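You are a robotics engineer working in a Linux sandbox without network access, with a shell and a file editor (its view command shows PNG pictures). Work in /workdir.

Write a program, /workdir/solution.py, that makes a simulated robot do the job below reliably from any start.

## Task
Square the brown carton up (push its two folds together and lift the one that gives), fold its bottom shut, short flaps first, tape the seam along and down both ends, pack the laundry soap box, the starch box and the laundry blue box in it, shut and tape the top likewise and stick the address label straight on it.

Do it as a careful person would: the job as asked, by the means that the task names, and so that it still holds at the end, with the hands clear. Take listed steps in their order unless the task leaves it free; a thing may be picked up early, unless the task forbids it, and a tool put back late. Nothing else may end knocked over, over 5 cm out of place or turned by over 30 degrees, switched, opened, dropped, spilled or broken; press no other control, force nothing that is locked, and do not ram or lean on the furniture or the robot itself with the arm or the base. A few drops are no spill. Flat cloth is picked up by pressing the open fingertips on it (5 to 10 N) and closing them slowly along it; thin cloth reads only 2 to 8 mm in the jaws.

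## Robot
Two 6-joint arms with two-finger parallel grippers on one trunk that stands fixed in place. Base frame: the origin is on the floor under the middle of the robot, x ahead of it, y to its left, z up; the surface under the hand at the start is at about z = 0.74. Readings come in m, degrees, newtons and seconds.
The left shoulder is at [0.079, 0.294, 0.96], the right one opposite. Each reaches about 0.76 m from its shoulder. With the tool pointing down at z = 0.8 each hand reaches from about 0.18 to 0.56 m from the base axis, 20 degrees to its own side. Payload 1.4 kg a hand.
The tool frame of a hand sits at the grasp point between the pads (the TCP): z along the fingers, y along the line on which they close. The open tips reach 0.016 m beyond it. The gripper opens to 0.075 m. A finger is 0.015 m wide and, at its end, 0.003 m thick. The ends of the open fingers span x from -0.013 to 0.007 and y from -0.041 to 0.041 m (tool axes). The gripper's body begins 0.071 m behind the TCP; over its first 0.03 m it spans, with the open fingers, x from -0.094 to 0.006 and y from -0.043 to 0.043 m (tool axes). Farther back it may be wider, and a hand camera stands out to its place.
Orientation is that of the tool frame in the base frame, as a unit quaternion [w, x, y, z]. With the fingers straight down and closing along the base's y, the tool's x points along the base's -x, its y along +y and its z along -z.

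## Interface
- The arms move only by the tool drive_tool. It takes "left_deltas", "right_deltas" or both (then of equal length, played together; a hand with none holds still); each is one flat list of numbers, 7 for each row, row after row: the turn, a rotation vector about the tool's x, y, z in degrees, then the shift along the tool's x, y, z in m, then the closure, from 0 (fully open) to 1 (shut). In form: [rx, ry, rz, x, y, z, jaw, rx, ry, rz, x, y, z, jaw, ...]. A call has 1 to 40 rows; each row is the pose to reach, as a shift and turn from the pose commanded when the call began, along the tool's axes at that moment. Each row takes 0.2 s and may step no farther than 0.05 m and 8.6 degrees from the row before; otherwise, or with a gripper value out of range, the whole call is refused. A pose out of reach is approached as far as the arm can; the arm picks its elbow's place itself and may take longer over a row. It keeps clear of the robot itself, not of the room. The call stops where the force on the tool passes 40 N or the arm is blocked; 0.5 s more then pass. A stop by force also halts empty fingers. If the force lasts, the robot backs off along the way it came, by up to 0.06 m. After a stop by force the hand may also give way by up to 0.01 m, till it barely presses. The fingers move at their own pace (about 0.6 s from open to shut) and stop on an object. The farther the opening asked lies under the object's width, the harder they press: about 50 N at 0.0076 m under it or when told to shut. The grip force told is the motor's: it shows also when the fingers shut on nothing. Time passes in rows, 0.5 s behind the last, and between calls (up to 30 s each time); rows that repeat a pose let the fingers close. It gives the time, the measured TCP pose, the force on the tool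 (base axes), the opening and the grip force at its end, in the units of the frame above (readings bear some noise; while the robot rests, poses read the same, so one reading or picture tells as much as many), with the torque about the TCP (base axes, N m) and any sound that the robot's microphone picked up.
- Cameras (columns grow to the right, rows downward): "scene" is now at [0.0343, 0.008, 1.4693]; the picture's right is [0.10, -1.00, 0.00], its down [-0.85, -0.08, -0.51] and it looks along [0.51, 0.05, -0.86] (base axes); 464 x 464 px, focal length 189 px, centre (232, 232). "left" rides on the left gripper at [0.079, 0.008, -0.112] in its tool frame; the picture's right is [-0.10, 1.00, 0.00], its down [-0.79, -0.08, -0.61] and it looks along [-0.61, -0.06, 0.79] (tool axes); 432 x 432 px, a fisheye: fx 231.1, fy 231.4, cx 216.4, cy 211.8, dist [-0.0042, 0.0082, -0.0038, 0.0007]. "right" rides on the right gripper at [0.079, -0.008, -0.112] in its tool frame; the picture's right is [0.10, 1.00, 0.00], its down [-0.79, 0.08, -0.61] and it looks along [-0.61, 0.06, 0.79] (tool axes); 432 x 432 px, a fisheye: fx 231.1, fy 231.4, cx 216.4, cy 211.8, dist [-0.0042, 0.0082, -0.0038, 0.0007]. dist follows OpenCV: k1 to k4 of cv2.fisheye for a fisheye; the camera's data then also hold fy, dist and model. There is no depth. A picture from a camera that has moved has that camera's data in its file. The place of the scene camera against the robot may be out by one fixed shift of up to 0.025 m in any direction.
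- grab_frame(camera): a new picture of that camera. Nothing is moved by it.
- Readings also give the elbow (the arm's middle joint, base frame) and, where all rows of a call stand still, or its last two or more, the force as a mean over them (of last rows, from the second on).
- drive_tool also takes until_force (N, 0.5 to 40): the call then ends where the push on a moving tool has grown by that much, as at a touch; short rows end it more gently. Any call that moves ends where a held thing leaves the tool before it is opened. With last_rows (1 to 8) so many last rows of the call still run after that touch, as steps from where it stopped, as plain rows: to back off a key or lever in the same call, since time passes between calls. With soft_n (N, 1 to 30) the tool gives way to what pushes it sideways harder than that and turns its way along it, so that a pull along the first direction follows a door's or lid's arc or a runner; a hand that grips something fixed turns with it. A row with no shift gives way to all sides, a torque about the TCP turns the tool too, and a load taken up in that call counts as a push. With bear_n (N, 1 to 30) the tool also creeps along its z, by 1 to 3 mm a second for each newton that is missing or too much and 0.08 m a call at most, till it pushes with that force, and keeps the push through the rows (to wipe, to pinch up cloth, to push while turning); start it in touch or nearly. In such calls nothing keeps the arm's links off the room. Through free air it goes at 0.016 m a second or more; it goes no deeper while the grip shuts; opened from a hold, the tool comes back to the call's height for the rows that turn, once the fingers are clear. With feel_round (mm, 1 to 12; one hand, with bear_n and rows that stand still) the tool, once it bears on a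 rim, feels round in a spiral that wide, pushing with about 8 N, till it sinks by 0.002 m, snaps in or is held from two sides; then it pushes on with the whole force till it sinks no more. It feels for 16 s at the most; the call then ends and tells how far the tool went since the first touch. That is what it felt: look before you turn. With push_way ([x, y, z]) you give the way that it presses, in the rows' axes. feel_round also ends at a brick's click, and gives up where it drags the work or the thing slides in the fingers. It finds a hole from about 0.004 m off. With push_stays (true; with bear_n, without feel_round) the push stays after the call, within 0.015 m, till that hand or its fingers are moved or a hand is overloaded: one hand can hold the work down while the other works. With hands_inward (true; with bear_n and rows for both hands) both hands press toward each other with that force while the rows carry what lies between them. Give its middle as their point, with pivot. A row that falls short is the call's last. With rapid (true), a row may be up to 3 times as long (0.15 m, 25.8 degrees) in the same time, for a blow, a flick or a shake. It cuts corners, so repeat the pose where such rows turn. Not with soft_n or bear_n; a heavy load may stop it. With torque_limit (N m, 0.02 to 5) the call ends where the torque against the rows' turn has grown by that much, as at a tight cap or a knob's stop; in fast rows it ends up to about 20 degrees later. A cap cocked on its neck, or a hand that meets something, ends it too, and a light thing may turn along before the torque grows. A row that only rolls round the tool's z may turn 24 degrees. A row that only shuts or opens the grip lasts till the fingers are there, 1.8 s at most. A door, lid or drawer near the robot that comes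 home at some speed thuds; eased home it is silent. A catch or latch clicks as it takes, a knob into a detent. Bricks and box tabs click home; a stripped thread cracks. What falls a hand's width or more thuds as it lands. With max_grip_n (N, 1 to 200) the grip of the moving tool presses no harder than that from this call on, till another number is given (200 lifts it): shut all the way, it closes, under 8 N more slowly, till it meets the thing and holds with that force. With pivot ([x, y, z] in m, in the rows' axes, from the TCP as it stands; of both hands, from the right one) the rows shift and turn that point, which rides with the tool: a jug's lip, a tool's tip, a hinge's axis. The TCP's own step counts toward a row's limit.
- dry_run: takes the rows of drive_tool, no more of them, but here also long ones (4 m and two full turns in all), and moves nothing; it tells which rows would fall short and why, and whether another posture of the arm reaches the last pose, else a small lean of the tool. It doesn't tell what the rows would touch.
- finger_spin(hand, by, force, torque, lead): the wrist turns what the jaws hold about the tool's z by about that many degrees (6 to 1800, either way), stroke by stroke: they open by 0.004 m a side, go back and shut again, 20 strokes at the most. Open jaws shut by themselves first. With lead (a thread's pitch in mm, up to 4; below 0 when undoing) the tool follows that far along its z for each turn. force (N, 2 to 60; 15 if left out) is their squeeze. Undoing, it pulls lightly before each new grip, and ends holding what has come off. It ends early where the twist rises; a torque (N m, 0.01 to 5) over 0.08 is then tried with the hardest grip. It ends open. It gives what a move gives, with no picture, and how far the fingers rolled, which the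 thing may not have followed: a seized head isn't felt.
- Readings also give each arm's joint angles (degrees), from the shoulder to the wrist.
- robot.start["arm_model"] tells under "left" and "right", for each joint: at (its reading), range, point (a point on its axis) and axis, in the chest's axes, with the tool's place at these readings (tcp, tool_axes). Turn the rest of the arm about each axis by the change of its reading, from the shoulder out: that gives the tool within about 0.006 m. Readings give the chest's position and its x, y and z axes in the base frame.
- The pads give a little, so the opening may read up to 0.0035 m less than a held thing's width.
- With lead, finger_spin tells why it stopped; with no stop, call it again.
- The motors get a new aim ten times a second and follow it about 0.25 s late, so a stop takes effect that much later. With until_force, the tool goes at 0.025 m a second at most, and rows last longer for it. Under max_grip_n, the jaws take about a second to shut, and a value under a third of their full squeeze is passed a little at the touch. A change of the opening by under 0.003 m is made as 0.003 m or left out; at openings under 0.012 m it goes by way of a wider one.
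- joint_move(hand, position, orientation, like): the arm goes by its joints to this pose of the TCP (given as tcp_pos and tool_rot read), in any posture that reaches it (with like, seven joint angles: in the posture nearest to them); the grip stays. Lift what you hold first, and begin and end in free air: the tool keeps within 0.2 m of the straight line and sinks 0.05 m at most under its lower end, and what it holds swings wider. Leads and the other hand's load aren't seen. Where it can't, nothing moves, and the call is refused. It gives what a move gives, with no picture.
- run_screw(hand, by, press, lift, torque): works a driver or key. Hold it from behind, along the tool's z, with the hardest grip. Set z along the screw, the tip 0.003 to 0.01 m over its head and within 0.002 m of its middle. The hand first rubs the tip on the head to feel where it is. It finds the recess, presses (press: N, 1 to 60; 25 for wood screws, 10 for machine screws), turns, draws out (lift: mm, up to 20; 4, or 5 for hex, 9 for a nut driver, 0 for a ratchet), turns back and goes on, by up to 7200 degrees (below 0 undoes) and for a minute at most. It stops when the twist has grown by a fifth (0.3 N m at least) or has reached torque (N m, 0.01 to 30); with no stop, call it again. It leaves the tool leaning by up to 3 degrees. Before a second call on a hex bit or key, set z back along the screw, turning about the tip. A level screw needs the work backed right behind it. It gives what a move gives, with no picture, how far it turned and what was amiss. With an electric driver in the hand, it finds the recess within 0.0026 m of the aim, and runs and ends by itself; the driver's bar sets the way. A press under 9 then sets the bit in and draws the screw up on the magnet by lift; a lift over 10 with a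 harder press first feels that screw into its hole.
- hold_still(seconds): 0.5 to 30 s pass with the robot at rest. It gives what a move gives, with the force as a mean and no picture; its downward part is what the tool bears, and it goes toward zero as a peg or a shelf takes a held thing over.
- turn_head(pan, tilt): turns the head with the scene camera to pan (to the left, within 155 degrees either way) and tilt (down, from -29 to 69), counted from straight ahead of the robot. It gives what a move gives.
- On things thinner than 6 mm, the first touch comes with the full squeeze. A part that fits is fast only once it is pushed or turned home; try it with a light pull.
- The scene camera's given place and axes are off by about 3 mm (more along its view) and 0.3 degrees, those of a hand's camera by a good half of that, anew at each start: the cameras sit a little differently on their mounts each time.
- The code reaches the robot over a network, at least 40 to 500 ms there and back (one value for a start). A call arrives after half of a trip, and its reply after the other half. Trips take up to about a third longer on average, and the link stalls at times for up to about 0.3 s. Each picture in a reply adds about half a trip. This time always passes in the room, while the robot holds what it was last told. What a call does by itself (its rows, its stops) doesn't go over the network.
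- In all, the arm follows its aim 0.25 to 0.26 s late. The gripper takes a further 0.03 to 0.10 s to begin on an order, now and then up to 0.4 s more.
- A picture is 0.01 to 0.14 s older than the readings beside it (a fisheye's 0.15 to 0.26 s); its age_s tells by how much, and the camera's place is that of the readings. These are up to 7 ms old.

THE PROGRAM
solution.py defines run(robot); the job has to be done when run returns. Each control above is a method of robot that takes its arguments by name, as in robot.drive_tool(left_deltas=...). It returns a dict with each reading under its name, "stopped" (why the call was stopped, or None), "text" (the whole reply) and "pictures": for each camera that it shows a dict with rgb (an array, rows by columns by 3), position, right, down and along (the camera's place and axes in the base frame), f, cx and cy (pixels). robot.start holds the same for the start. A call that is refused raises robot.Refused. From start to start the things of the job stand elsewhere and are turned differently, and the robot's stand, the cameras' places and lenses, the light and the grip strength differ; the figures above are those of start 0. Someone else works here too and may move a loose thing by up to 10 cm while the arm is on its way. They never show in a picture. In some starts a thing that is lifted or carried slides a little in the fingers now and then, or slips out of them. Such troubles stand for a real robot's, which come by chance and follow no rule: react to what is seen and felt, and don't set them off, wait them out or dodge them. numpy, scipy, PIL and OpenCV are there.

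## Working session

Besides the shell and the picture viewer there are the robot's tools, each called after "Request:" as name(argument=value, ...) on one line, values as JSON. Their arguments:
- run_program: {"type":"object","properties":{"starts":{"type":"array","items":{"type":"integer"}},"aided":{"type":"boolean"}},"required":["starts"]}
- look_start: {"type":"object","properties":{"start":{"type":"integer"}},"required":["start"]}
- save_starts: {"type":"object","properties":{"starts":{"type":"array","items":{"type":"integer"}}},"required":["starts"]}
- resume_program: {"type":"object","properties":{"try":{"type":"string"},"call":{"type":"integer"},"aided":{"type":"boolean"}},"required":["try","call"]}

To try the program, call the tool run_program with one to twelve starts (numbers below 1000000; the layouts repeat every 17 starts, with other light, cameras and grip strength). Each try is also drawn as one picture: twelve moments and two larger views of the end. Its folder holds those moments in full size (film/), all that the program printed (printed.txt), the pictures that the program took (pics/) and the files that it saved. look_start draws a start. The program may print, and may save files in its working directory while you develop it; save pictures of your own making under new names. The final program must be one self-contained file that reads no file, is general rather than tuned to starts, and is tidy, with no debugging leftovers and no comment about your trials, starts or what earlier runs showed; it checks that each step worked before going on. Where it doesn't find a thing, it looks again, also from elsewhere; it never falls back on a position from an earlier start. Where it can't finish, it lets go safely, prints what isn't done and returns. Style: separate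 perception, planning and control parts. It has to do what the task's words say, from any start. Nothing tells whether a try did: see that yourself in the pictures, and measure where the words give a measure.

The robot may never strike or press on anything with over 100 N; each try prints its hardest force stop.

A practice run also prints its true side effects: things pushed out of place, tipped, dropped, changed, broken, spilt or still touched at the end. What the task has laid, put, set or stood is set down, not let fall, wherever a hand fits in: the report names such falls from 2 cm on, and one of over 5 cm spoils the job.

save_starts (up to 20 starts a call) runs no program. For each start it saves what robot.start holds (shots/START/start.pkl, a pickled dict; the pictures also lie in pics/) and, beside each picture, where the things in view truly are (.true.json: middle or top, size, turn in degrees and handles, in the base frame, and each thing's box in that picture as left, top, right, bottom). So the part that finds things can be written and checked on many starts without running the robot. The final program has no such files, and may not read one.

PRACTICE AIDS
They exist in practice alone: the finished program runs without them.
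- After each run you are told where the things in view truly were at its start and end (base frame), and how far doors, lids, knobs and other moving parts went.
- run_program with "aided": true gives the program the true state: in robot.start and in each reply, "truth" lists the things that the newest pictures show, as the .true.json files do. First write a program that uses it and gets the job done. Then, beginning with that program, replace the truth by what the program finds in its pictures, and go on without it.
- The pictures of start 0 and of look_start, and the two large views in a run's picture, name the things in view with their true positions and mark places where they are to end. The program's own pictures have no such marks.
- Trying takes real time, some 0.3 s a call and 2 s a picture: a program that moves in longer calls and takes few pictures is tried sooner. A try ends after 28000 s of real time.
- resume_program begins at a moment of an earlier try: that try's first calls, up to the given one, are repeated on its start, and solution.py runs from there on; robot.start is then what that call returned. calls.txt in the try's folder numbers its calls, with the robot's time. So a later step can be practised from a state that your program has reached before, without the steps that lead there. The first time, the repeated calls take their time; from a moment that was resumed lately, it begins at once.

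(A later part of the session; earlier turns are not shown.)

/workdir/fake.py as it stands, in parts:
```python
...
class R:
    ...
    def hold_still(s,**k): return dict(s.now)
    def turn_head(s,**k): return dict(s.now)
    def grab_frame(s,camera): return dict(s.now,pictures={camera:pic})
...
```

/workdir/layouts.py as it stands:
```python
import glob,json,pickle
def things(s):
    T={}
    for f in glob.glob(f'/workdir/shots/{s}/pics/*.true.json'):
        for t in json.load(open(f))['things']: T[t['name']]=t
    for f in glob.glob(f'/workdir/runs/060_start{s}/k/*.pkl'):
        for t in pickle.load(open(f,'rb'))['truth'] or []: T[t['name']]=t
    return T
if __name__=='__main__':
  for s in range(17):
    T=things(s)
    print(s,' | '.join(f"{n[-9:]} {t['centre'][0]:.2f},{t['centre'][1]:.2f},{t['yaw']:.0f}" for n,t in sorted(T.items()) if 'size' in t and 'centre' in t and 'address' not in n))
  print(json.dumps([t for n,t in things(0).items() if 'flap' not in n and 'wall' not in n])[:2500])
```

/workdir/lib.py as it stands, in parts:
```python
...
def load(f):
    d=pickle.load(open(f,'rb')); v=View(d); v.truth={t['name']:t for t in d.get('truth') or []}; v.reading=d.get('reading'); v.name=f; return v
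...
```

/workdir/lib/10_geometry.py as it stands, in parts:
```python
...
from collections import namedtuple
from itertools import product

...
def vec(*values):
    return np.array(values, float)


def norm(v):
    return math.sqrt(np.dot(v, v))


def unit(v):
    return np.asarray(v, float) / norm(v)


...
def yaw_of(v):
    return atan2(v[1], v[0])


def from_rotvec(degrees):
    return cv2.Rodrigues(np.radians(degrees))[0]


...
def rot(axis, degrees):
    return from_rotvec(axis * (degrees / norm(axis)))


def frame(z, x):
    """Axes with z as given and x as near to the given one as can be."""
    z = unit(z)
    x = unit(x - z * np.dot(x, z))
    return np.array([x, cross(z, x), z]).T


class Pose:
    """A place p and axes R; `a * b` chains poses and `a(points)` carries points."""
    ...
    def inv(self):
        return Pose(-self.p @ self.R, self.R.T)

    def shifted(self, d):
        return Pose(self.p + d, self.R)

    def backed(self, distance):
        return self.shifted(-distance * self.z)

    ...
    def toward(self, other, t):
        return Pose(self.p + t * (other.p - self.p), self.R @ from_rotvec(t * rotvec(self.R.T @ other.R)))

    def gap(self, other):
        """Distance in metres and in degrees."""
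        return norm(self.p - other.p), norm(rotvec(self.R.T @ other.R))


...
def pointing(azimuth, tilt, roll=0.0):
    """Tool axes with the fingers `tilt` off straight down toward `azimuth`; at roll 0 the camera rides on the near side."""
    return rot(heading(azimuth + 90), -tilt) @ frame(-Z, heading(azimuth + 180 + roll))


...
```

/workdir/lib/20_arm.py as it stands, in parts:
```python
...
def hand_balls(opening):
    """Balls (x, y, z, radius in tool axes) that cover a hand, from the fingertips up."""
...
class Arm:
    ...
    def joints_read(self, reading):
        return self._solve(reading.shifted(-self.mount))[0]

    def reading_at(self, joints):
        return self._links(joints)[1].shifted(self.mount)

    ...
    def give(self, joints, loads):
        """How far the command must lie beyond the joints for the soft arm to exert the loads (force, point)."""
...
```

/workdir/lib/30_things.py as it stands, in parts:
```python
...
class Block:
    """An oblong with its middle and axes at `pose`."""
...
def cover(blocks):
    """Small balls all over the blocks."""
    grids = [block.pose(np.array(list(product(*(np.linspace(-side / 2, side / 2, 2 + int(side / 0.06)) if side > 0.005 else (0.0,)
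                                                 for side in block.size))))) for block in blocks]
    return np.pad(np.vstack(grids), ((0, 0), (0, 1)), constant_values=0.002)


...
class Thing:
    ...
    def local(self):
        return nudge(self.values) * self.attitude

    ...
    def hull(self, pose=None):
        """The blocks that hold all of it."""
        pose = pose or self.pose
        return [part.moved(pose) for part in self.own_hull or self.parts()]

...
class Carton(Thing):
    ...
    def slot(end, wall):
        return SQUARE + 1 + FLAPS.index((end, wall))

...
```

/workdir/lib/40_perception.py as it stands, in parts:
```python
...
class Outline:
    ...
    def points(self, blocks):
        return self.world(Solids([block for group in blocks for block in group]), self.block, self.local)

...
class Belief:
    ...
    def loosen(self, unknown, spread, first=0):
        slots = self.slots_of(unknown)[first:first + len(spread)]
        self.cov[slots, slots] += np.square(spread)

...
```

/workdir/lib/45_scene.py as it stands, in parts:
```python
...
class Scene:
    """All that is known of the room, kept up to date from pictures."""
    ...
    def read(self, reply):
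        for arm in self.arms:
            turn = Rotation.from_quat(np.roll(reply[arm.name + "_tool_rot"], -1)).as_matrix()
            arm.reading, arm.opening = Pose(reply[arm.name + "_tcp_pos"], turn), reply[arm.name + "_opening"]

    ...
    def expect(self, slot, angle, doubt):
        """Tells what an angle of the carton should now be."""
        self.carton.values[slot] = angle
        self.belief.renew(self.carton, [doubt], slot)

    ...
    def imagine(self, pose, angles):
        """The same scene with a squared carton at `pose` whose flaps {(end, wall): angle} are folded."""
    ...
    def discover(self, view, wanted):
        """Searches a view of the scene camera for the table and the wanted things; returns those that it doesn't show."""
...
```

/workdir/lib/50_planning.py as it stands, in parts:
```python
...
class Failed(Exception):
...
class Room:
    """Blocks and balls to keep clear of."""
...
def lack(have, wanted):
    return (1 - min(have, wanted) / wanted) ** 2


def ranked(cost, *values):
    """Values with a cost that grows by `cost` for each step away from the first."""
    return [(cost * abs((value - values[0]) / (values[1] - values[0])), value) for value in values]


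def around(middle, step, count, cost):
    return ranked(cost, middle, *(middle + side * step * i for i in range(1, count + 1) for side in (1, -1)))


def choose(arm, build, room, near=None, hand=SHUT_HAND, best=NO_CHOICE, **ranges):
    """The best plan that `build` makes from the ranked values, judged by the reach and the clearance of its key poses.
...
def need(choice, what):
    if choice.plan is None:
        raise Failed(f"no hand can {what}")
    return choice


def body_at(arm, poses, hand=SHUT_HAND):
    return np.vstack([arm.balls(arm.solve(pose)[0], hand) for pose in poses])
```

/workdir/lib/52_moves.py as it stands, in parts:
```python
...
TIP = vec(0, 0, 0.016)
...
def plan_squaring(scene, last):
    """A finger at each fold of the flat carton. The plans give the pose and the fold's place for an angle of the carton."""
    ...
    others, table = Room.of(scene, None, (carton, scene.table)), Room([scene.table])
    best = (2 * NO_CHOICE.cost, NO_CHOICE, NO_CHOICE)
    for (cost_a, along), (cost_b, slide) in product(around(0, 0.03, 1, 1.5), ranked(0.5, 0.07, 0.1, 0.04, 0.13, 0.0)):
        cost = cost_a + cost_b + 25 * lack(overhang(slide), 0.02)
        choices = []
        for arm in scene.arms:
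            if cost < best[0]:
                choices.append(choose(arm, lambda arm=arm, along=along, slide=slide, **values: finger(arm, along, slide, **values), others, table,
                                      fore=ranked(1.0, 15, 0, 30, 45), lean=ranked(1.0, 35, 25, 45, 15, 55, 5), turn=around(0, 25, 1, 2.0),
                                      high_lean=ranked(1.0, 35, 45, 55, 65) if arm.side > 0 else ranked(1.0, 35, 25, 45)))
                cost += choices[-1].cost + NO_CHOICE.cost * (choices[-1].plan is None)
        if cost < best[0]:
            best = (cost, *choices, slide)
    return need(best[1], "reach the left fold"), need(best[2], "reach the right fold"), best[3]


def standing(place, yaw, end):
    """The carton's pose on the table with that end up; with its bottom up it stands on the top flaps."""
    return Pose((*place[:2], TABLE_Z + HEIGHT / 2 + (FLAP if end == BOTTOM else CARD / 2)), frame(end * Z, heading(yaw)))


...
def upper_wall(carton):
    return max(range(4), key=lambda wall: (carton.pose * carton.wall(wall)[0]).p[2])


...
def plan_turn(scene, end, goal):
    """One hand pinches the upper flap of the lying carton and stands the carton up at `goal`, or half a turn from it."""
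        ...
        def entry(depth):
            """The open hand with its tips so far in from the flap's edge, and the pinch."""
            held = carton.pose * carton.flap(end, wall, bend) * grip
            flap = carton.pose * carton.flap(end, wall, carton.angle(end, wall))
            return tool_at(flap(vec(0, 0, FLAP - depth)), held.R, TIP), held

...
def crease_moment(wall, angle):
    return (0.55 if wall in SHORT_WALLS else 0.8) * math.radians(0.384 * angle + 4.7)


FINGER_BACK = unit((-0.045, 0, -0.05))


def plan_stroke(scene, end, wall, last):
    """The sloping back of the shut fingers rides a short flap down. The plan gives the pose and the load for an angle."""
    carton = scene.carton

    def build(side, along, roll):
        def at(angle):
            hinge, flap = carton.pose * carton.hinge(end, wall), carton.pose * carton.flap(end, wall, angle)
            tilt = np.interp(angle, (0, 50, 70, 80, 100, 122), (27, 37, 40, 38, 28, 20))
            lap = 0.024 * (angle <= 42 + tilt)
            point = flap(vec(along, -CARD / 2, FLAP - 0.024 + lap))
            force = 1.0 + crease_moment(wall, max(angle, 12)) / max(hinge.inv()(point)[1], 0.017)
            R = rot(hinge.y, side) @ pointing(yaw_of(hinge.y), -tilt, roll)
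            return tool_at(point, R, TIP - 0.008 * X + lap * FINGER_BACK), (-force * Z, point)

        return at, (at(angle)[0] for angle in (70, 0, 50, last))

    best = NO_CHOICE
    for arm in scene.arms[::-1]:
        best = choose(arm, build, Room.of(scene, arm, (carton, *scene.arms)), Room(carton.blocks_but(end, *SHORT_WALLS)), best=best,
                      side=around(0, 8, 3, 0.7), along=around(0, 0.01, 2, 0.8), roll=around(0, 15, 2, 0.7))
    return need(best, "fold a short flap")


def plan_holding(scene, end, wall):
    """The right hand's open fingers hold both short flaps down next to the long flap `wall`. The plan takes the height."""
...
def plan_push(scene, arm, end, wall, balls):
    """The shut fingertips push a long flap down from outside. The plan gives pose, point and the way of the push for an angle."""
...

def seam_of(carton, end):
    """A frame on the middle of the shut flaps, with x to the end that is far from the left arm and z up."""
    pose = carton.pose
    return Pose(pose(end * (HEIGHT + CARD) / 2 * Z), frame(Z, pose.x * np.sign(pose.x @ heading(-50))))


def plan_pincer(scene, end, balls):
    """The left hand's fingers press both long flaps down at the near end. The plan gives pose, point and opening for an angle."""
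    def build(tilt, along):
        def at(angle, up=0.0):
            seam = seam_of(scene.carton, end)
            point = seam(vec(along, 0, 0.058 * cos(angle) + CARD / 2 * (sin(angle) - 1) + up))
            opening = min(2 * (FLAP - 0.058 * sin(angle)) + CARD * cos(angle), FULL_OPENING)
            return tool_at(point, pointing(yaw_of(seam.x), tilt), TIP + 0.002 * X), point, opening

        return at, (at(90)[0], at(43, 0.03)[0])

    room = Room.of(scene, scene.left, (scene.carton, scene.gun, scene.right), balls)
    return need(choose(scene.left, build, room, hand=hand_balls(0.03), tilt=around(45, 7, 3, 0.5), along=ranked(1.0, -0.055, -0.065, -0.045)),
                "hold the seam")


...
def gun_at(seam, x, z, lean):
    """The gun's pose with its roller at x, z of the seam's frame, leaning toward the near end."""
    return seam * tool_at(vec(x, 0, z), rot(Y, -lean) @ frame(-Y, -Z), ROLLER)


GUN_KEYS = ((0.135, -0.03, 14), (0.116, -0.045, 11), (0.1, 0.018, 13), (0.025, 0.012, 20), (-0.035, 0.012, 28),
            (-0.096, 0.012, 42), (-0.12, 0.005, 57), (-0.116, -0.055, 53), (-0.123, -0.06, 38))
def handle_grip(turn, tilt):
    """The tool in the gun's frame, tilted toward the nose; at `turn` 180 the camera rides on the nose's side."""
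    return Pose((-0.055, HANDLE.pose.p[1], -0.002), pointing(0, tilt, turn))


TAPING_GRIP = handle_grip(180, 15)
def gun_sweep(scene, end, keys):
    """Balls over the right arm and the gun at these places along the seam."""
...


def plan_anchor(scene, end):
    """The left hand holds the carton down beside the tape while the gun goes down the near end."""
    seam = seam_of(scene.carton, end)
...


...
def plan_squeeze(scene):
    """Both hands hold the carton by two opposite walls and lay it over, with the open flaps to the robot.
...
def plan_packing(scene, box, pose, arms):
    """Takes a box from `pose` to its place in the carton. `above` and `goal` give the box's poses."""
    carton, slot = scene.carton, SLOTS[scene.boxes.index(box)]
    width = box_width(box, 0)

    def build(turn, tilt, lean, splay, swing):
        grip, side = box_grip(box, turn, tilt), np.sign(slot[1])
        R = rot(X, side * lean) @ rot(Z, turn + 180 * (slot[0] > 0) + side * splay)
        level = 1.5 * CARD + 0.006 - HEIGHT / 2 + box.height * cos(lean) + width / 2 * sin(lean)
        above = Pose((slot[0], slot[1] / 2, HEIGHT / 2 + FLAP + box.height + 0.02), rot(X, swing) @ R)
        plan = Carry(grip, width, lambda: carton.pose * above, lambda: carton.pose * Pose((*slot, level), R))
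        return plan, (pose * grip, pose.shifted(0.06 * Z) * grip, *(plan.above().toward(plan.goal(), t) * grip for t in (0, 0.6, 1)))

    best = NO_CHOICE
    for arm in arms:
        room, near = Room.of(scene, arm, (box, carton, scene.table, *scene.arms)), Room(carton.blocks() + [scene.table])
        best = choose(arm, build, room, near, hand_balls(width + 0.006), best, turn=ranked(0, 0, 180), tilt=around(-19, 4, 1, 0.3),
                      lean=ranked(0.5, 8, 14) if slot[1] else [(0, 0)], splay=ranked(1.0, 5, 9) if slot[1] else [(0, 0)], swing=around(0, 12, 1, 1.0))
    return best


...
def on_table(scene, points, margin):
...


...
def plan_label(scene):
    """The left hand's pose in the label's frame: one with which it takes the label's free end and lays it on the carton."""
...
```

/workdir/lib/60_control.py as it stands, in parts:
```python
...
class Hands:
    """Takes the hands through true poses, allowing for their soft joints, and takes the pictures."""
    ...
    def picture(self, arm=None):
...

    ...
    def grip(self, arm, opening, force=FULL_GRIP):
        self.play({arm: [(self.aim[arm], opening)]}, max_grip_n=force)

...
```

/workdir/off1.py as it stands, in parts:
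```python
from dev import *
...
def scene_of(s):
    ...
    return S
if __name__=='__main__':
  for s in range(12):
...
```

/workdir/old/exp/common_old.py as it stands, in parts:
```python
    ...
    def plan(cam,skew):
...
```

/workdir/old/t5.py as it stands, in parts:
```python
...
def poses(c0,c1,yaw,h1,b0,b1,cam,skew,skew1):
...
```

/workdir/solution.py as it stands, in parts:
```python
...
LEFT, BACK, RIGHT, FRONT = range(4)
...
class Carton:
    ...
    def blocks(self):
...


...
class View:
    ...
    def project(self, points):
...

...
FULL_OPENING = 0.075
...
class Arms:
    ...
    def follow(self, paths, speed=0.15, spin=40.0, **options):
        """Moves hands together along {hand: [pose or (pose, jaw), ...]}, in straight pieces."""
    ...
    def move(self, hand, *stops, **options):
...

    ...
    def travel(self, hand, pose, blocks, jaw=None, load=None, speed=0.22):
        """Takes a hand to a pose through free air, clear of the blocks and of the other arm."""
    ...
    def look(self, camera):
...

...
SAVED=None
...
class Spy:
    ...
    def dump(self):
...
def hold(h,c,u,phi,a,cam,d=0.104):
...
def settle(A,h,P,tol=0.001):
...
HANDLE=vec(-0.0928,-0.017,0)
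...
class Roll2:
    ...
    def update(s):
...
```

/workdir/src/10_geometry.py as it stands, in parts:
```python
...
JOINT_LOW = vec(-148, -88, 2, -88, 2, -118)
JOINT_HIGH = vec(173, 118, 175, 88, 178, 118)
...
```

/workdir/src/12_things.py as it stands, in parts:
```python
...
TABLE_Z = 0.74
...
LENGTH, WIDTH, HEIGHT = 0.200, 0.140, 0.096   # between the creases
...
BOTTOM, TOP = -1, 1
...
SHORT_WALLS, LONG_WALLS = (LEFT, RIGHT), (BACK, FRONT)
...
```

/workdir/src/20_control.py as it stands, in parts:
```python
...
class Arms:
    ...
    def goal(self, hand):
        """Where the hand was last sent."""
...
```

```bash
cd /workdir; cat > lib/54_places.py <<'E'


# ============================================================================
# Planning: where to work
# ============================================================================

WORK_PLACE, WORK_HEADING = vec(0.41, -0.15), -52


def plan_gun_move(scene, goal):
    """The grip, with the camera on the handle's side, by which the gun goes to one of the ranked poses `goal`."""
    def build(goal, tilt):
        grip = handle_grip(0, tilt)
        return (grip, goal), [(pose * grip).backed(back) for pose in (goal, scene.gun.pose) for back in (0, 0.07)]

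    room = Room.of(scene, scene.right, (scene.gun, scene.table, scene.left))
    return need(choose(scene.right, build, room, hand=OPEN_HAND, goal=goal, tilt=ranked(0.5, 15, 25, 5, 35)), "move the tape gun")


def gun_rests(scene):
    """Ranked poses, clear of the work, from which the gun can be taken with the taping grip."""
    room, rests = Room.of(scene, None, (scene.gun, scene.table)), []
    for x, y, yaw in product(np.arange(0.26, 0.58, 0.04), np.arange(-0.74, -0.44, 0.04), range(-180, 180, 15)):
        rest = Pose((x, y, TABLE_Z + scene.gun.height), rot(Z, yaw))
        margin = scene.right.margin(rest * TAPING_GRIP, (rest * TAPING_GRIP).backed(0.07))
        if margin > 5 and on_table(scene, scene.gun.hull(rest)[1].corners(), 0.04):
            balls = cover(scene.gun.hull(rest))
            apart = np.linalg.norm(balls[:, :2] - WORK_PLACE, axis=1).min()
            cost = 14 * lack(margin, 15) + 20 * lack(room.gap(balls), 0.09) + 20 * lack(apart - 0.25, 0.1)
            rests.append((cost + 5 * norm(rest.p - scene.gun.pose.p) + rest.gap(scene.gun.pose)[1] / 100, rest))
    return rests


def work_costs(scene, pose, end):
    """The costs of all that is done to that end of the carton at `pose`, one after the other."""
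    done = {(BOTTOM, wall): 90 for wall in range(4) if end == TOP}
    opened = scene.imagine(pose, done)
    half_shut = scene.imagine(pose, {**done, **{(end, wall): 85 for wall in SHORT_WALLS}})
    shut = scene.imagine(pose, {**done, **{(end, wall): 90 for wall in range(4)}})
    yield 14 * lack(scene.right.margin(*(gun_at(seam_of(shut.carton, end), *key) * TAPING_GRIP for key in GUN_KEYS)), 15)
    yield plan_pincer(shut, end).cost
    yield plan_anchor(shut, end).cost
    yield sum(choice.cost for choice in plan_long_flaps(half_shut, end))
    for wall in SHORT_WALLS:
        yield plan_stroke(opened, end, wall).cost
    if end == BOTTOM:
        yield sum(choice.cost for choice in plan_squeeze(shut)[1])
        return
    yield plan_label(shut).cost
    for box in scene.boxes:
        yield plan_packing(opened, box, None, [scene.right]).cost


def work_places(scene, end):
    """Poses of the carton for the work on that end, the best first."""
    room, places = Room.of(scene, None, (scene.carton, scene.table)), []
    for dx, dy, turn in product((0, 0.03, -0.03, 0.06, -0.06, 0.09), (0, 0.04, -0.04, 0.08, -0.08, -0.12), (0, 8, -8, 16, -16)):
        pose = standing(WORK_PLACE + (dx, dy), WORK_HEADING + turn, end)
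        corners = Block(pose, (LENGTH, WIDTH, 0.1)).corners()
        if on_table(scene, corners, 0.025):
            apron = cover([Block(Pose((*pose.p[:2], TABLE_Z + 0.03), pose.R), (LENGTH, WIDTH, 0))])
            places.append((25 * lack(room.gap(apron), 0.07) + 20 * math.hypot(dx, dy) + abs(turn) / 10, pose))
    rated = [(2 * NO_CHOICE.cost, None)]
    for cost, pose in sorted(places, key=lambda place: place[0])[:30]:
        try:
            for part in work_costs(scene, pose, end):
                cost += part
                if cost > rated[0][0] - 2:
                    break
            else:
                rated.insert(0, (cost, pose))
        except Failed:
            continue
    if len(rated) == 1:
        raise Failed("there is no place to work on the carton")
    return rated[:-1]
E
python3 - <<'E'
def sub(f,a,b):
    s=open(f).read(); assert s.count(a)==1,(f,a,s.count(a)); open(f,'w').write(s.replace(a,b))
f='/workdir/lib/52_moves.py'
sub(f,'def plan_stroke(scene, end, wall, last):','def plan_stroke(scene, end, wall):')
sub(f,'(70, 0, 50, last))','(70, 0, 50, STROKE[-1]))')
sub(f,'FINGER_BACK = unit((-0.045, 0, -0.05))\n','FINGER_BACK = unit((-0.045, 0, -0.05))\nSTROKE = (0, 10, 20, 30, 41, 52, 62, 72, 80, 90, 100, 112, 124, 134)   # far past shut, since the crease springs back\n')
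sub(f,'''def seam_of(carton, end):''','''def long_walls(carton):
    """The long wall on the left arm's side, then the other."""
    return sorted(LONG_WALLS, key=lambda wall: -(carton.pose * carton.wall(wall)[0]).p @ seam_of(carton, TOP).y)


def plan_long_flaps(scene, end):
    """The holding of the short flaps, the left hand's push on the first long flap and the right hand's on the second."""
    first, second = long_walls(scene.carton)
    holding = plan_holding(scene, end, second)
    push = plan_push(scene, scene.left, end, first, body_at(scene.right, [holding.plan(0)], OPEN_HAND))
    return holding, push, plan_push(scene, scene.right, end, second, body_at(scene.left, [push.plan(90)[0]]))


def seam_of(carton, end):''')
sub(f,'def plan_pincer(scene, end, balls):','def plan_pincer(scene, end):')
sub(f,'(scene.carton, scene.gun, scene.right), balls)\n    return need(choose(scene.left, build, room, hand=hand_balls(0.03)','(scene.carton, scene.gun, scene.right), gun_sweep(scene, end, GUN_KEYS[:4]))\n    return need(choose(scene.left, build, room, hand=hand_balls(0.03)')
sub(f,'''        return plan, (pose * grip, pose.shifted(0.06 * Z) * grip, *(plan.above().toward(plan.goal(), t) * grip for t in (0, 0.6, 1)))
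''','''        keys = [plan.above().toward(plan.goal(), t) for t in (0, 0.6, 1)] + ([pose, pose.shifted(0.06 * Z)] if pose else [])
        return plan, [key * grip for key in keys]
''')
sub(f,'"""Takes a box from `pose` to its place','"""Takes a box from `pose`, if that is given, to its place')
E
cat > off2.py <<'E'
from off1 import *
def parts(S,pose,end):
    out=[]
    try:
        for c in work_costs(S,pose,end): out.append(round(c))
    except Failed as e: out.append(str(e))
    return out
def one(s):
    S=scene_of(s); t=time.time(); o=f'{s} edge {S.table.corners()[:,0].min():.2f} '
    try:
        c=plan_gun_move(S,gun_rests(S)); g=c.plan[1]; o+=f'gun {S.gun.pose.p[:2].round(2)}>{g.p[:2].round(2)} {yaw_of(g.x):.0f} c{c.cost:.0f} t{time.time()-t:.0f}'; S.put(S.gun,g,0.002)
    except Failed as e: o+=str(e)
    for end in (BOTTOM,TOP):
        t=time.time()
        try: c,p=work_places(S,end)[0]; o+=f' | {p.p[:2].round(2)} {yaw_of(p.x):.0f} c{c:.0f} {parts(S,p,end)} t{time.time()-t:.0f}'
        except Failed as e: o+=f' | NONE {parts(S,standing(WORK_PLACE,WORK_HEADING,end),end)} t{time.time()-t:.0f}'
    return o.replace(', ',' ')
if __name__=='__main__':
    from multiprocessing import Pool
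    for o in Pool(4).imap(one,[int(a) for a in sys.argv[1:]] or range(12)): print(o,flush=True)
E
nproc; OMP_NUM_THREADS=1 OPENBLAS_NUM_THREADS=1 python3 off2.py
```

```text
2
0 edge 0.27 gun [ 0.49 -0.45]>[ 0.5  -0.58] 30 c1 t0 | [ 0.41 -0.19] -60 c20 [0 1 7 4 1 1 5] t28 | [ 0.44 -0.15] -52 c19 [0 1 4 4 1 1 1 3 1 2] t15
1 edge 0.29 gun [ 0.5  -0.46]>[ 0.5  -0.58] 30 c1 t0 | [ 0.44 -0.23] -60 c35 [0 1 13 4 1 3 10] t32 | [ 0.44 -0.23] -60 c23 [0 1 6 4 1 1 0 3 2 2] t11
2 edge 0.33 gun [ 0.54 -0.65]>[ 0.42 -0.7 ] 15 c2 t0 | NONE [0 1 4 4 1 2 'no hand can lay the carton over'] t16 | [ 0.5  -0.23] -52 c87 [0 1 5 4 3 6 0 11 34 4] t16
3 edge 0.24 gun [ 0.46 -0.51]>[ 0.5  -0.58] 30 c1 t0 | [ 0.41 -0.15] -52 c17 [0 1 4 4 1 2 5] t29 | [ 0.41 -0.15] -52 c18 [0 1 4 4 1 0 2 3 1 2] t16
4 edge 0.27 gun [ 0.49 -0.49]>[ 0.46 -0.62] 30 c1 t0 | [ 0.41 -0.23] -60 c37 [0 1 5 4 1 2 20] t32 | [ 0.41 -0.23] -60 c22 [0 1 5 4 1 0 2 3 1 2] t10
5 edge 0.27 gun [ 0.48 -0.51]>[ 0.5  -0.58] 30 c1 t0 | [ 0.41 -0.11] -52 c17 [0 1 5 4 0 1 5] t19 | [ 0.44 -0.15] -52 c19 [0 1 4 4 1 1 0 3 1 2] t15
6 edge 0.24 gun [ 0.45 -0.54]>[ 0.38 -0.62] 15 c1 t0 | [ 0.41 -0.19] -52 c26 [0 1 3 4 1 3 12] t39 | [ 0.44 -0.19] -52 c22 [0 1 3 4 1 1 1 3 4 2] t15
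7 edge 0.24 gun [ 0.45 -0.51]>[ 0.42 -0.58] 30 c1 t0 | [ 0.41 -0.15] -52 c17 [0 1 4 4 1 2 5] t22 | [ 0.41 -0.15] -52 c18 [0 1 4 4 1 0 2 3 1 2] t14
8 edge 0.28 gun [ 0.5  -0.52]>[ 0.46 -0.62] 30 c1 t0 | [ 0.44 -0.23] -60 c42 [0 1 13 4 1 3 16] t32 | [ 0.44 -0.23] -60 c25 [0 1 6 4 1 1 2 3 2 2] t11
9 edge 0.17 gun [ 0.38 -0.4 ]>[ 0.34 -0.58] 15 c1 t0 | [ 0.35 -0.15] -60 c17 [0 1 5 4 0 0 4] t53 | [ 0.38 -0.15] -52 c19 [0 1 3 4 1 0 3 3 1 2] t9
10 edge 0.16 gun [ 0.37 -0.41]>[ 0.34 -0.58] 15 c1 t0 | [ 0.38 -0.15] -52 c16 [0 1 3 4 1 1 5] t38 | [ 0.41 -0.15] -52 c19 [0 1 4 4 1 0 2 3 1 2] t12
11 edge 0.33 gun [ 0.55 -0.49]>[ 0.5  -0.58] 30 c1 t0 | [ 0.5  -0.15] -52 c49 [0 1 10 10 1 7 18] t20 | [ 0.47 -0.23] -60 c26 [0 1 7 4 1 1 1 3 3 2] t11
```

```bash
cd /workdir; cat > lib/70_job.py <<'E'


# ============================================================================
# The job
# ============================================================================

HEAD_POSES = ((-10, 50), (-40, 52), (25, 52), (-10, 66))
OVERBEND = 148   # the carton is pushed so far past square that it springs back to square
FOLD_FORCE = ((2, 5, 8, 12, 20, 30, 45, 60, 75), (1.0, 1.0, 1.0, 0.82, 0.52, 0.35, 0.24, 0.17, 0.14))   # share of the first push by angle


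class Job:
    def __init__(self, robot):
        self.scene = Scene(robot.start)
        self.hands = Hands(robot, self.scene)
        self.gun_home = self.gun_rest = None

    # ---- Looking ----

    def park(self, *arms):
        for arm in arms:
            pose = Pose((0.12, 0.52 * arm.side, 1.0), pointing(60 * arm.side, 0))
            if arm.pose.gap(pose)[0] > 0.04:
                self.hands.travel(arm, pose)

    def survey(self, wanted):
        """Finds the things afresh with the arms out of the way, turning the head if some are not seen."""
        scene = self.scene
        self.park(*sorted(scene.arms, key=lambda arm: -arm.side * arm.pose.p[1]))
        for turns, (pan, tilt) in enumerate(HEAD_POSES):
            self.hands.call("turn_head", pan=pan, tilt=tilt)
            wanted = scene.discover(self.hands.picture(), wanted)
            if not wanted:
                break
        if turns:
            self.hands.call("turn_head", pan=HEAD_POSES[0][0], tilt=HEAD_POSES[0][1])
        missing = [thing.name for thing in wanted if thing is not scene.leaflet]
        if missing:
            raise Failed("can't find the " + " and the ".join(missing))

    def sight(self, thing, arm=None, doubt=0.005):
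        """Looks at a thing through an arm's camera or the scene camera, and makes sure that it is where it should be."""
        if not thing.holder:
            self.scene.belief.loosen(thing, RESTING * doubt)
        count, share = self.hands.look(arm)[thing]
        if count < 10 or share < 0.45:
            raise Failed(f"the {thing.name} is not where it should be")

    # ---- Taking and putting ----

    def take(self, arm, thing, grip, width, force):
        hands = self.hands
        hands.travel(arm, (thing.pose * grip).backed(0.07), min(width + 0.03, FULL_OPENING))
        self.sight(thing, arm, 0.012)
        hands.move(arm, (thing.pose * grip).backed(0.035), speed=0.12)
        self.sight(thing, arm)
        hands.settle({arm: (thing.pose * grip).backed(0.03)}, 0.003)
        hands.move(arm, thing.pose * grip)
        hands.settle({arm: thing.pose * grip}, 0.003)
        hands.grip(arm, 0, force)
        if abs(arm.opening - width) > 0.005:
            raise Failed(f"the hand has not got hold of the {thing.name}")
        self.scene.hold(thing, arm)
        hands.move(arm, arm.pose.shifted(0.06 * Z))
        self.sight(thing, arm)

    def lower(self, thing, pose, clearance):
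        """Sets a held thing down at `pose` from above, and lets go of it."""
        arm, hands = thing.holder, self.hands
        grip = thing.local.inv()
        hands.move(arm, pose.shifted(0.012 * Z) * grip)
        hands.settle({arm: pose.shifted(0.012 * Z) * grip}, 0.003)
        hands.move(arm, Stop(pose * grip, loads=[(-(thing.weight + 1) * Z, pose.p)]), speed=0.04)
        self.scene.put(thing, pose, 0.005)
        hands.grip(arm, arm.opening + clearance)
        hands.move(arm, (pose * grip).backed(0.07), speed=0.12)

    def set_down(self, thing, pose):
        arm = thing.holder
        self.hands.travel(arm, pose.shifted(0.05 * Z) * thing.local.inv())
        self.sight(thing, arm)
        self.lower(thing, pose, 0.025)
        self.sight(thing, arm)

    def move_gun(self, goals):
        gun = self.scene.gun
        choice = plan_gun_move(self.scene, goals)
        grip, goal = choice.plan
        self.take(choice.arm, gun, grip, HANDLE.size[1], FULL_GRIP)
        self.set_down(gun, goal)

    # ---- The steps ----

    def find_things(self):
        self.survey(list(self.scene.marks))

    def ready_gun(self):
        """The gun goes to a place beside the work, turned so that it can be taken the right way round for taping."""
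        self.gun_home = self.gun_home or self.scene.gun.pose
        self.move_gun(gun_rests(self.scene))
        self.gun_rest = self.scene.gun.pose

    def square(self):
        scene, hands, carton = self.scene, self.hands, self.scene.carton
        left, right = scene.arms
        *choices, slide = plan_squaring(scene, OVERBEND)
        at = {choice.arm: choice.plan for choice in choices}
        for arm in scene.arms:
            hands.travel(arm, at[arm](0, 0.015, 0.05)[0], 0)
            self.sight(carton, arm, 0.012)
        hands.follow({arm: [at[arm](0, 0.012, 0.02)[0]] for arm in scene.arms})
        for arm in scene.arms:
            self.sight(carton, arm, 0.002)
        hands.settle({arm: at[arm](0, 0.008, 0.006)[0] for arm in scene.arms})

        def push(*stages):
            paths = {left: [], right: []}
            for angle, force in stages:
                (low, foot), (high, fold) = at[left](angle, -0.003), at[right](angle, -0.003, 0.002)
                way = unit(foot - fold)
                paths[left].append(Stop(low, loads=[(-force * way * (1, 1, 0) - 3 * Z, foot)]))
                paths[right].append(Stop(high, loads=[(force * way, fold)]))
            hands.follow(paths, speed=0.05, spin=12)
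            return norm(left.pose(TIP) - right.pose(TIP))

        for force in (29, 33):
            span = push((0, 0), (1, 7))
            push((3, 14))
            push((4, 20))
            push((5, 24))
            push((5, 27))
            if span - push(*((angle, force * share) for angle, share in zip(*FOLD_FORCE) if 2 < angle <= 45)) > 0.012:
                break
            push((20, 7), (0, 7), (0, 0))
        else:
            hands.follow({arm: [at[arm](0, 0.015, 0.01)[0], at[arm](0, 0.015, 0.05)[0]] for arm in scene.arms})
            raise Failed("the carton doesn't open")
        push((60, 5), (75, 4), (90, 4))

        def bend(angle, force):
            pose, fold = at[right](angle, -0.003, 0.002)
            return Stop(pose, loads=[(-force * Z + max(0, 3 - abs(angle - 92) / 10) * carton.pose.x, fold)])

        hands.move(right, bend(92, 8), speed=0.05, spin=12)
        hands.move(left, at[left](90, 0.012, 0.012)[0], at[left](90, 0.04, 0.04)[0])
        slid = carton.pose * Pose(-slide * X)
        bends = [bend(angle, np.interp(angle, (100, 140), (8, 4))) for angle in np.linspace(100, OVERBEND, 6)]
        bends += [bend(angle, 2) for angle in np.linspace(OVERBEND - 10, 95, 5)]
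        away = [at[right](88, 0.004, 0.002)[0], at[right](80, 0.04, 0.03)[0]]
        scene.put(carton, slid, 0.008)
        scene.expect(SQUARE, 92, 4)
        self.park(left)
        hands.move(right, *bends, *away, speed=0.07, spin=12)
        scene.expect(SQUARE, 85, 7)
        self.sight(carton, None, 0.01)
        if abs(carton.square - 90) > 20:
            raise Failed("the carton is not square")

    def stand_up(self, end):
        """Stands the lying carton up at the place of work, with that end up."""
        scene, hands, carton = self.scene, self.hands, self.scene.carton
        choice = plan_turn(scene, end, work_places(scene, end)[0][1])
        arm, turn, wall = choice.arm, choice.plan, upper_wall(carton)
        self.park(*(other for other in scene.arms if other is not arm))
        hands.travel(arm, turn.entry(-0.02)[0], FULL_OPENING)
        self.sight(carton, arm, 0.012)
        hands.settle({arm: turn.entry(-0.015)[0]}, 0.004)
        hands.move(arm, turn.entry(0.04)[0])
        hands.move(arm, Stop(turn.entry(0.04)[1], 0.02), speed=0.04)
        hands.grip(arm, 0)
        if not 0.0012 < arm.opening < 0.008:
            raise Failed("the hand has not got hold of the flap")
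        hands.move(arm, *turn.poses[:-1], speed=0.1)
        hands.move(arm, turn.poses[-1], speed=0.04)
        scene.put(carton, turn.goal, 0.012)
        scene.expect(carton.slot(end, wall), -5, 6)
        hands.grip(arm, 0.03)
        hands.move(arm, turn.poses[-1].backed(0.06), speed=0.12)
        self.park(arm)
        self.sight(carton)

    def fold_short(self, end, wall):
        scene, hands, carton = self.scene, self.hands, self.scene.carton
        choice = plan_stroke(scene, end, wall)
        arm, at = choice.arm, choice.plan
        self.park(*(other for other in scene.arms if other is not arm))
        angles = [angle for angle in STROKE if angle > carton.angle(end, wall) - 15]
        hands.travel(arm, at(angles[0])[0].shifted(0.025 * Z), 0)
        self.sight(carton, arm, 0.01)
        hands.settle({arm: at(angles[0])[0].shifted(0.015 * Z)}, 0.003)
        hands.move(arm, *(Stop(pose, loads=[load]) for pose, load in map(at, angles)), speed=0.06, spin=20)
        hands.move(arm, *(at(angle)[0].shifted(up * Z) for angle, up in ((90, 0.005), (60, 0.02), (50, 0.06))), speed=0.1)
        scene.expect(carton.slot(end, wall), 70, 10)
        self.sight(carton, arm, 0.008)
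        if carton.angle(end, wall) < 55:
            raise Failed("a short flap has not stayed folded")

    def fold_long(self, end):
        """The short flaps are held down till the first long flap lies over them."""
        scene, hands, carton = self.scene, self.hands, self.scene.carton
        left, right = scene.arms
        holding, *pushes = plan_long_flaps(scene, end)
        walls = long_walls(carton)
        hands.travel(right, holding.plan(0.09), FULL_OPENING)
        self.sight(carton, right)
        hands.move(right, holding.plan(0.04))
        hands.settle({right: holding.plan(0.035)}, 0.002)
        hands.move(right, Stop(holding.plan(0.015), loads=[(-3 * Z, holding.plan(0.015)(TIP))]),
                   Stop(holding.plan(0), loads=[(-14 * Z, holding.plan(0)(TIP))]), speed=0.04)
        for wall in SHORT_WALLS:
            scene.expect(carton.slot(end, wall), 88, 4)
        for push, wall in zip(pushes, walls):
            arm, start = push.arm, carton.angle(end, wall)
            hands.travel(arm, push.plan(start, 0.02)[0], 0)
            self.sight(carton, arm, 0.002)
            hands.settle({arm: push.plan(start, 0.012)[0]}, 0.003)
            stops = []
            for angle in np.linspace(start, 88, 9):
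                pose, point, way = push.plan(angle)
                stops.append(Stop(pose, loads=[(way * crease_moment(wall, angle) / 0.057 - min(angle / 8, 3) * Z, point)]))
            hands.move(arm, *stops, speed=0.06)
            scene.expect(carton.slot(end, wall), 88, 4)
            if arm is left:
                hands.move(right, holding.plan(0.02), holding.plan(0.09))
        hands.follow({push.arm: [push.plan(angle, off)[0] for angle, off in ((75, 0), (55, 0.005), (45, 0.04))] for push in pushes})
        for wall in LONG_WALLS:
            scene.expect(carton.slot(end, wall), 45, 8)
        self.sight(carton, left)
        if min(carton.angle(end, wall) for wall in LONG_WALLS) < 30:
            raise Failed("a long flap has not stayed folded")

    def steps(self):
        steps = [("find the things", self.find_things), ("get the tape gun ready", self.ready_gun), ("square the carton up", self.square)]
        for end, name in ((BOTTOM, "bottom"),):
            steps.append((f"stand the carton with its {name} up", partial(self.stand_up, end)))
            steps += [(f"fold a short flap of the {name}", partial(self.fold_short, end, wall)) for wall in SHORT_WALLS]
            steps.append((f"fold the long flaps of the {name}", partial(self.fold_long, end)))
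        return steps
E
sed -i 's/^from itertools import product/from functools import partial\nfrom itertools import product/' lib/10_geometry.py
cat > lib/99_dev.py <<'E'


# ---- development only ----
import pickle, time, os, io, base64, zlib, traceback
np.set_printoptions(precision=3, suppress=True, linewidth=200)
def freeze(o):
    class P(pickle.Pickler):
        def persistent_id(s, o):
            if isinstance(o, Spy): return '@robot'
            if isinstance(o, type) and globals().get(o.__name__) is o and o.__module__ == Pose.__module__: return o.__name__
    b = io.BytesIO(); P(b, 2).dump(o); return zlib.compress(b.getvalue())
def thaw(b, robot=None):
    u = pickle.Unpickler(io.BytesIO(zlib.decompress(b))); u.persistent_load = lambda n: robot if n == '@robot' else globals()[n]
    return u.load()
def r_(v, k=0): return ' '.join(f'{x:.{k}f}' for x in np.ravel(v))
class Spy:
    def __init__(s, robot):
        s.r, s.start, s.Refused, s.n, s.job = robot, robot.start, robot.Refused, 0, None
        s.truth = {}; s.seen = {}; s.note(robot.start); s.f = open('log.txt', 'w'); s.t0 = time.time(); s.time = 0
        for d in 'ks': os.makedirs(d, exist_ok=True)
    def note(s, rep):
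        if rep.get('truth'): s.seen = {t['name']: t for t in rep['truth']}; s.truth.update(s.seen)
    def __getattr__(s, name):
        def call(**kw):
            s.n += 1; rep = getattr(s.r, name)(**kw); s.note(rep); s.time = rep.get('time_s', s.time)
            if name == 'grab_frame':
                c = kw['camera']; s.pic = dict(rep['pictures'][c]); s.camera = c; return rep
            line = f"{s.n} t{s.time:.0f} {name[:5]} " + ' '.join(f"{k[0].upper()}{len(v) // 7}" if k.endswith('deltas') else f'{k}={v}' for k, v in kw.items())
            for h in ('left', 'right'):
                if h + '_deltas' in kw: line += f" {h[0].upper()}[{r_(rep[h + '_tcp_pos'], 3)} F {r_(rep[h + '_force'])} o{rep[h + '_opening'] * 1000:.1f}]"
            known = ('time_s', 'left_', 'right_', 'chest', 'head pan', 'left joints allow', 'right joints allow', 'taken', 'stops so far')
            extra = [l for l in rep.get('text', '').split('\n') if not l.startswith(known)]
            s.f.write(line + ' ' + s.angles() + (' !! ' + ' | '.join(extra) if extra else '') + '\n'); s.f.flush(); return rep
        return call
    def say(s, *a): s.f.write(f'{s.n} # ' + ' '.join(str(x) for x in a) + '\n'); s.f.flush()
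    def angles(s):
        T = s.truth
        if 'brown carton' not in T: return ''
        g = lambda n: f"{T[n]['now']:.0f}" if n in T else '?'
        fl = lambda e: ','.join(g(f'brown carton {w} {e} flap') for w in ('left', 'back', 'right', 'front')); t = T['brown carton']
        return f"sq{g('brown carton left wall')} B{fl('bottom')} T{fl('top')} @{r_(t['centre'], 3)} y{t['yaw']:.0f} t{t['tilt']:.0f}"
def spy_on(S):
    absorb, play = Scene.absorb, Hands.play
    def absorbing(scene, view, arm=None):
        pickle.dump(dict(S.pic, truth=list(S.seen.values()), scene=freeze(scene)), open(f'k/{S.n:03d}_{S.camera}.pkl', 'wb'))
        t = time.time(); seen = absorb(scene, view, arm); out = []
        for th, (n, share) in seen.items():
            T = S.seen.get({'tape gun': 'blue tape gun', 'carton': 'brown carton'}.get(th.name, th.name)); p = th.pose * th.wall(FRONT)[0] if th is scene.carton else th.pose
            if n >= 10: out.append(f"{th.name.split()[-1 if 'box' not in th.name else -2]} {n}/{share:.2f}" + (f" [{r_((p.p - T['centre']) * 1000)}]" if T else ''))
        S.f.write(f"{S.n} look {S.camera} {' '.join(out)} A {r_(scene.carton.values[6:])} ({time.time() - t:.1f}s)\n")
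        im = cv2.resize(np.uint8(view.rgb), None, fx=1.5, fy=1.5, interpolation=cv2.INTER_CUBIC); o = getattr(view, 'outline', None)
        if o is not None:
            for p, m, b in zip(view.project(o.points([t.blocks() for t in o.things])), view.matched, o.border):
                cv2.circle(im, tuple(int(v * 16) for v in (p + 0.5) * 1.5 - 0.5), 14, ((0, 255, 255) if b else (255, 255, 0)) if m > 0.5 else (255, 0, 0) if b else (255, 0, 255), -1, cv2.LINE_AA, 4)
        cv2.imwrite(f'k/{S.n:03d}.jpg', im[..., ::-1]); return seen
    def playing(hands, rows, **options):
        before = {arm: arm.joints for arm in rows}; play(hands, rows, **options)
        for arm, steps in rows.items():
            J = [arm.joints_read(p) for p, _ in steps[-6:]]
            open('lag.txt', 'a').write(f"{S.n} {arm.side} {r_(arm.joints, 2)} {r_(J[-1] - arm.joints, 2)} {r_(J[-1] - J[0], 2)} {r_(hands.give[arm], 2)}\n")
    Scene.absorb, Hands.play = absorbing, playing
    for name in [n for n in globals() if n.startswith('plan_')]:
        def told(*a, f=globals()[name], name=name, **k):
            top = not S.busy; S.busy = True; t = time.time()
            try: r = f(*a, **k)
            finally: S.busy = not top
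            cs = [r] if isinstance(r, Choice) else [c for x in r for c in (x if isinstance(x, list) else [x]) if isinstance(c, Choice)]
            if top: S.say(name, *[f"{c.arm and c.arm.name} c{c.cost:.1f} " + ' '.join(f'{k}={v:.3g}' for k, v in (c.values or {}).items() if np.isscalar(v)) for c in cs], f'({time.time() - t:.0f}s)')
            return r
        globals()[name] = told
    places = work_places
    def placing(*a):
        S.busy = True
        try: r = places(*a)
        finally: S.busy = False
        S.say('place', r[0][1].p, f'{yaw_of(r[0][1].x):.0f} c{r[0][0]:.0f}'); return r
    globals()['work_places'] = placing
def run(robot):
    S = Spy(robot); S.busy = False; first = 0; key = f"{robot.start['time_s']:.1f}"
    if key in SAVED: S.n, first, job = thaw(base64.b64decode(SAVED[key]), S)
    else: job = Job(S)
    spy_on(S); globals()['SPY'] = S
    for index, (name, step) in list(enumerate(job.steps()))[first:LAST + 1]:
        open(f's/{index}', 'wb').write(freeze((S.n, index, job))); open('s/index', 'a').write(f'{index} {S.n} {S.time:.1f}\n')
        S.say('=====', index, name, f'real {time.time() - S.t0:.0f}')
        try: job.attempt(step) if RETRY else step()
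        except Exception as e:
            S.say('FAILED', repr(e), traceback.format_exc() if not isinstance(e, Failed) else ''); print('FAILED', index, name, e)
            for c in ('scene', 'left', 'right'): cv2.imwrite(f'k/end_{c}.jpg', np.asarray(S.grab_frame(camera=c)['pictures'][c]['rgb'])[..., ::-1])
            return
    open(f's/{index + 1}', 'wb').write(freeze((S.n, index + 1, job))); open('s/index', 'a').write(f'{index + 1} {S.n} {S.time:.1f}\n')
    S.say('===== end', f'real {time.time() - S.t0:.0f}'); print('done', index)
E
cat > mk.py <<'E'
#!/usr/bin/env python3
"""mk.py last retry [run:step ...]: dev build"""
import sys,glob,base64,os,py_compile
os.chdir('/workdir'); saved={}
for a in sys.argv[3:]:
    r,k=a.split(':'); d=glob.glob(f'runs/{r}*')[0]
    _,n,t=[l.split() for l in open(d+'/s/index') if l.split()[0]==k][0]; saved[t]=base64.b64encode(open(f'{d}/s/{k}','rb').read()).decode(); print(d,'call',n)
s=''.join(open(f).read() for f in sorted(glob.glob('lib/[0-8]*.py')))+f'\nLAST,RETRY,SAVED={sys.argv[1]},{sys.argv[2]},{saved!r}\n'+open('lib/99_dev.py').read()
open('solution.py','w').write(s); py_compile.compile('solution.py',doraise=True)
E
chmod +x mk.py
python3 - <<'E'
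def sub(f,a,b):
    s=open(f).read(); assert s.count(a)==1,(f,a,s.count(a)); open(f,'w').write(s.replace(a,b))
f='/workdir/lib/52_moves.py'
sub(f,'''lean=ranked(1.0, 35, 25, 45, 15, 55, 5), turn=around(0, 25, 1, 2.0),
''','''turn=around(0, 25, 1, 2.0),
                                      lean=ranked(1.0, 30, 20, 40, 50) if arm.side > 0 else ranked(1.0, 10, 0, 20, 30, 40),
''')
E
cat fake.py | head -70
```

```text
"""kinematic dry run of solution.py: fake.py RUN CALL"""
import sys,glob,pickle,os,runpy,traceback,numpy as np
run,call=sys.argv[1],int(sys.argv[2])
fs=[f for f in sorted(glob.glob(f'/workdir/runs/{run}/k/*.pkl')) if int(os.path.basename(f)[:3])<=call]
pic=pickle.load(open(fs[-1],'rb')); truth={}
for f in fs:
    for t in pickle.load(open(f,'rb')).get('truth') or []: truth[t['name']]=t
os.makedirs('/tmp/fake',exist_ok=True); os.chdir('/tmp/fake')
G=runpy.run_path('/workdir/solution.py'); Pose=G['Pose']
class R:
    class Refused(Exception): pass
    def __init__(s):
        s.start=dict(pic['reading'],truth=list(truth.values()),pictures={},text='',stopped=None); s.now=dict(s.start); s.n=0
        s.aim={h:Pose.from_quaternion(s.now[h+'_tcp_pos'],s.now[h+'_tool_rot']) for h in G['HANDS']}
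    def drive_tool(s,**k):
        s.n+=1
        for h in G['HANDS']:
            if h+'_deltas' in k:
                rows=np.reshape(k[h+'_deltas'],(-1,7)); P=[s.aim[h]*Pose(r[3:6],G['from_rotvec'](r[:3])) for r in rows]
                m=G['reach_margin'](h,*P)
                if m<3: print('  call',s.n,h,'margin',round(m,1),G['solve_arm'](h,min(P,key=lambda p:G['reach_margin'](h,p)))[0].round())
                for a,b in zip([s.aim[h]]+P,P):
                    d=a.gap(b)
                    if d[0]>0.05 or d[1]>8.6: print('  call',s.n,'row too long',d)
                s.aim[h]=P[-1]; s.now[h+'_tcp_pos']=list(P[-1].p); s.now[h+'_tool_rot']=P[-1].quaternion(); s.now[h+'_opening']=max(0.075*(1-rows[-1,6]),0.003)
        return dict(s.now)
    def hold_still(s,**k): return dict(s.now)
    def turn_head(s,**k): return dict(s.now)
    def grab_frame(s,camera): return dict(s.now,pictures={camera:pic})
try: G['run'](R())
except Exception: print(''.join(traceback.format_exc().splitlines(True)[-7:])[:900])
if len(sys.argv)>3: os.system("grep '^#' log.txt | cut -c1-200")
```

```bash
cd /workdir; cat > fake.py <<'E'
"""kinematic dry run: fake.py layouts..."""
from off1 import *
import inspect,traceback
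class Fake:
    class Refused(Exception): pass
    def __init__(s,job): s.job=job; s.t=0; s.n=0; s.out=[]
    def reply(s):
        r={'text':'heard: snap','stopped':None}
        for a in s.job.scene.arms:
            p=a.reading_at(a.joints_read(s.cmd[a])-s.job.hands.give[a]); r[a.name+'_tcp_pos']=p.p; r[a.name+'_tool_rot']=np.roll(Rotation.from_matrix(p.R).as_quat(),1); r[a.name+'_opening']=s.o[a]; r[a.name+'_force']=[0,0,0]
        return r
    def drive_tool(s,**k):
        s.n+=1
        for a in s.job.scene.arms:
            if a.name+'_deltas' in k:
                rows=np.reshape(k[a.name+'_deltas'],(-1,7)); P=[s.cmd[a]*Pose(r[3:6],from_rotvec(r[:3])) for r in rows]
                J=np.array([a.joints_read(p) for p in P]); m=min((J-JOINT_LOW).min(),(JOINT_HIGH-J).min(),J[:,2].min()-16)
                who=[f.function for f in inspect.stack() if f.filename.endswith('job.py')][-1]
                if m<1: s.out.append(f'{who}:{a.name[0]}m{m:.0f}j{np.argmin(np.minimum(J-JOINT_LOW-[0,0,14,0,0,0],JOINT_HIGH-J).min(0))+1}')
                for p,q in zip([s.cmd[a]]+P,P):
                    d=p.gap(q)
                    if d[0]>0.05 or d[1]>8.6: s.out.append(f'{who}: row too long {d}')
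                s.cmd[a]=P[-1]; o=0.075*(1-rows[-1,6])
                if o>0.001 or s.job.hands.jaw[a]>0.001:
                    w=[f.frame.f_locals['width'] for f in inspect.stack() if 'width' in f.frame.f_locals]; s.o[a]=o if o>0.001 or 'max_grip_n' not in k else w[0] if w else 0 if 'label' in who else 0.003
        s.t+=0.2*len(rows)+0.9; return s.reply()
    def hold_still(s,seconds): s.t+=seconds; return s.reply()
    def turn_head(s,**k): return s.reply()
def one(s):
    S=scene_of(s); J=Job.__new__(Job); J.scene=S; R=Fake(J); J.hands=Hands(R,S); J.gun_home=J.gun_rest=None; J.packed=[]; R.cmd={a:a.reading for a in S.arms}; R.o={a:0.075 for a in S.arms}
    def look(arm=None): R.t+=1.3; return {t:(100,0.9) for t in S.marks}
    J.hands.look=look; t=time.time()
    for i,(name,step) in list(enumerate(J.steps()))[1:]:
        try: step()
        except Failed as e: R.out.append(f'FAILED {i} {name}: {e} @'+' '.join(f'{f.name}:{f.lineno}' for f in traceback.extract_tb(e.__traceback__)[1:])); break
    return f'{s} sim {R.t:.0f} calls {R.n} real {time.time()-t:.0f} '+' '.join(dict.fromkeys(R.out))
if __name__=='__main__':
    from multiprocessing import Pool
    for o in Pool(2).imap(one,[int(a) for a in sys.argv[1:]] or range(12)): print(o,flush=True)
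E
export OMP_NUM_THREADS=1 OPENBLAS_NUM_THREADS=1; python3 fake.py 0 9 4 11
```

```text
0 sim 73 calls 26 real 15 FAILED 3 stand the carton with its bottom up: no hand can stand the carton up @stand_up:162 plan_turn:108 need:120
9 sim 191 calls 58 real 34 
4 sim 183 calls 56 real 19 fold_short:rm0j4
11 sim 185 calls 56 real 12 fold_short:rm0j4
```

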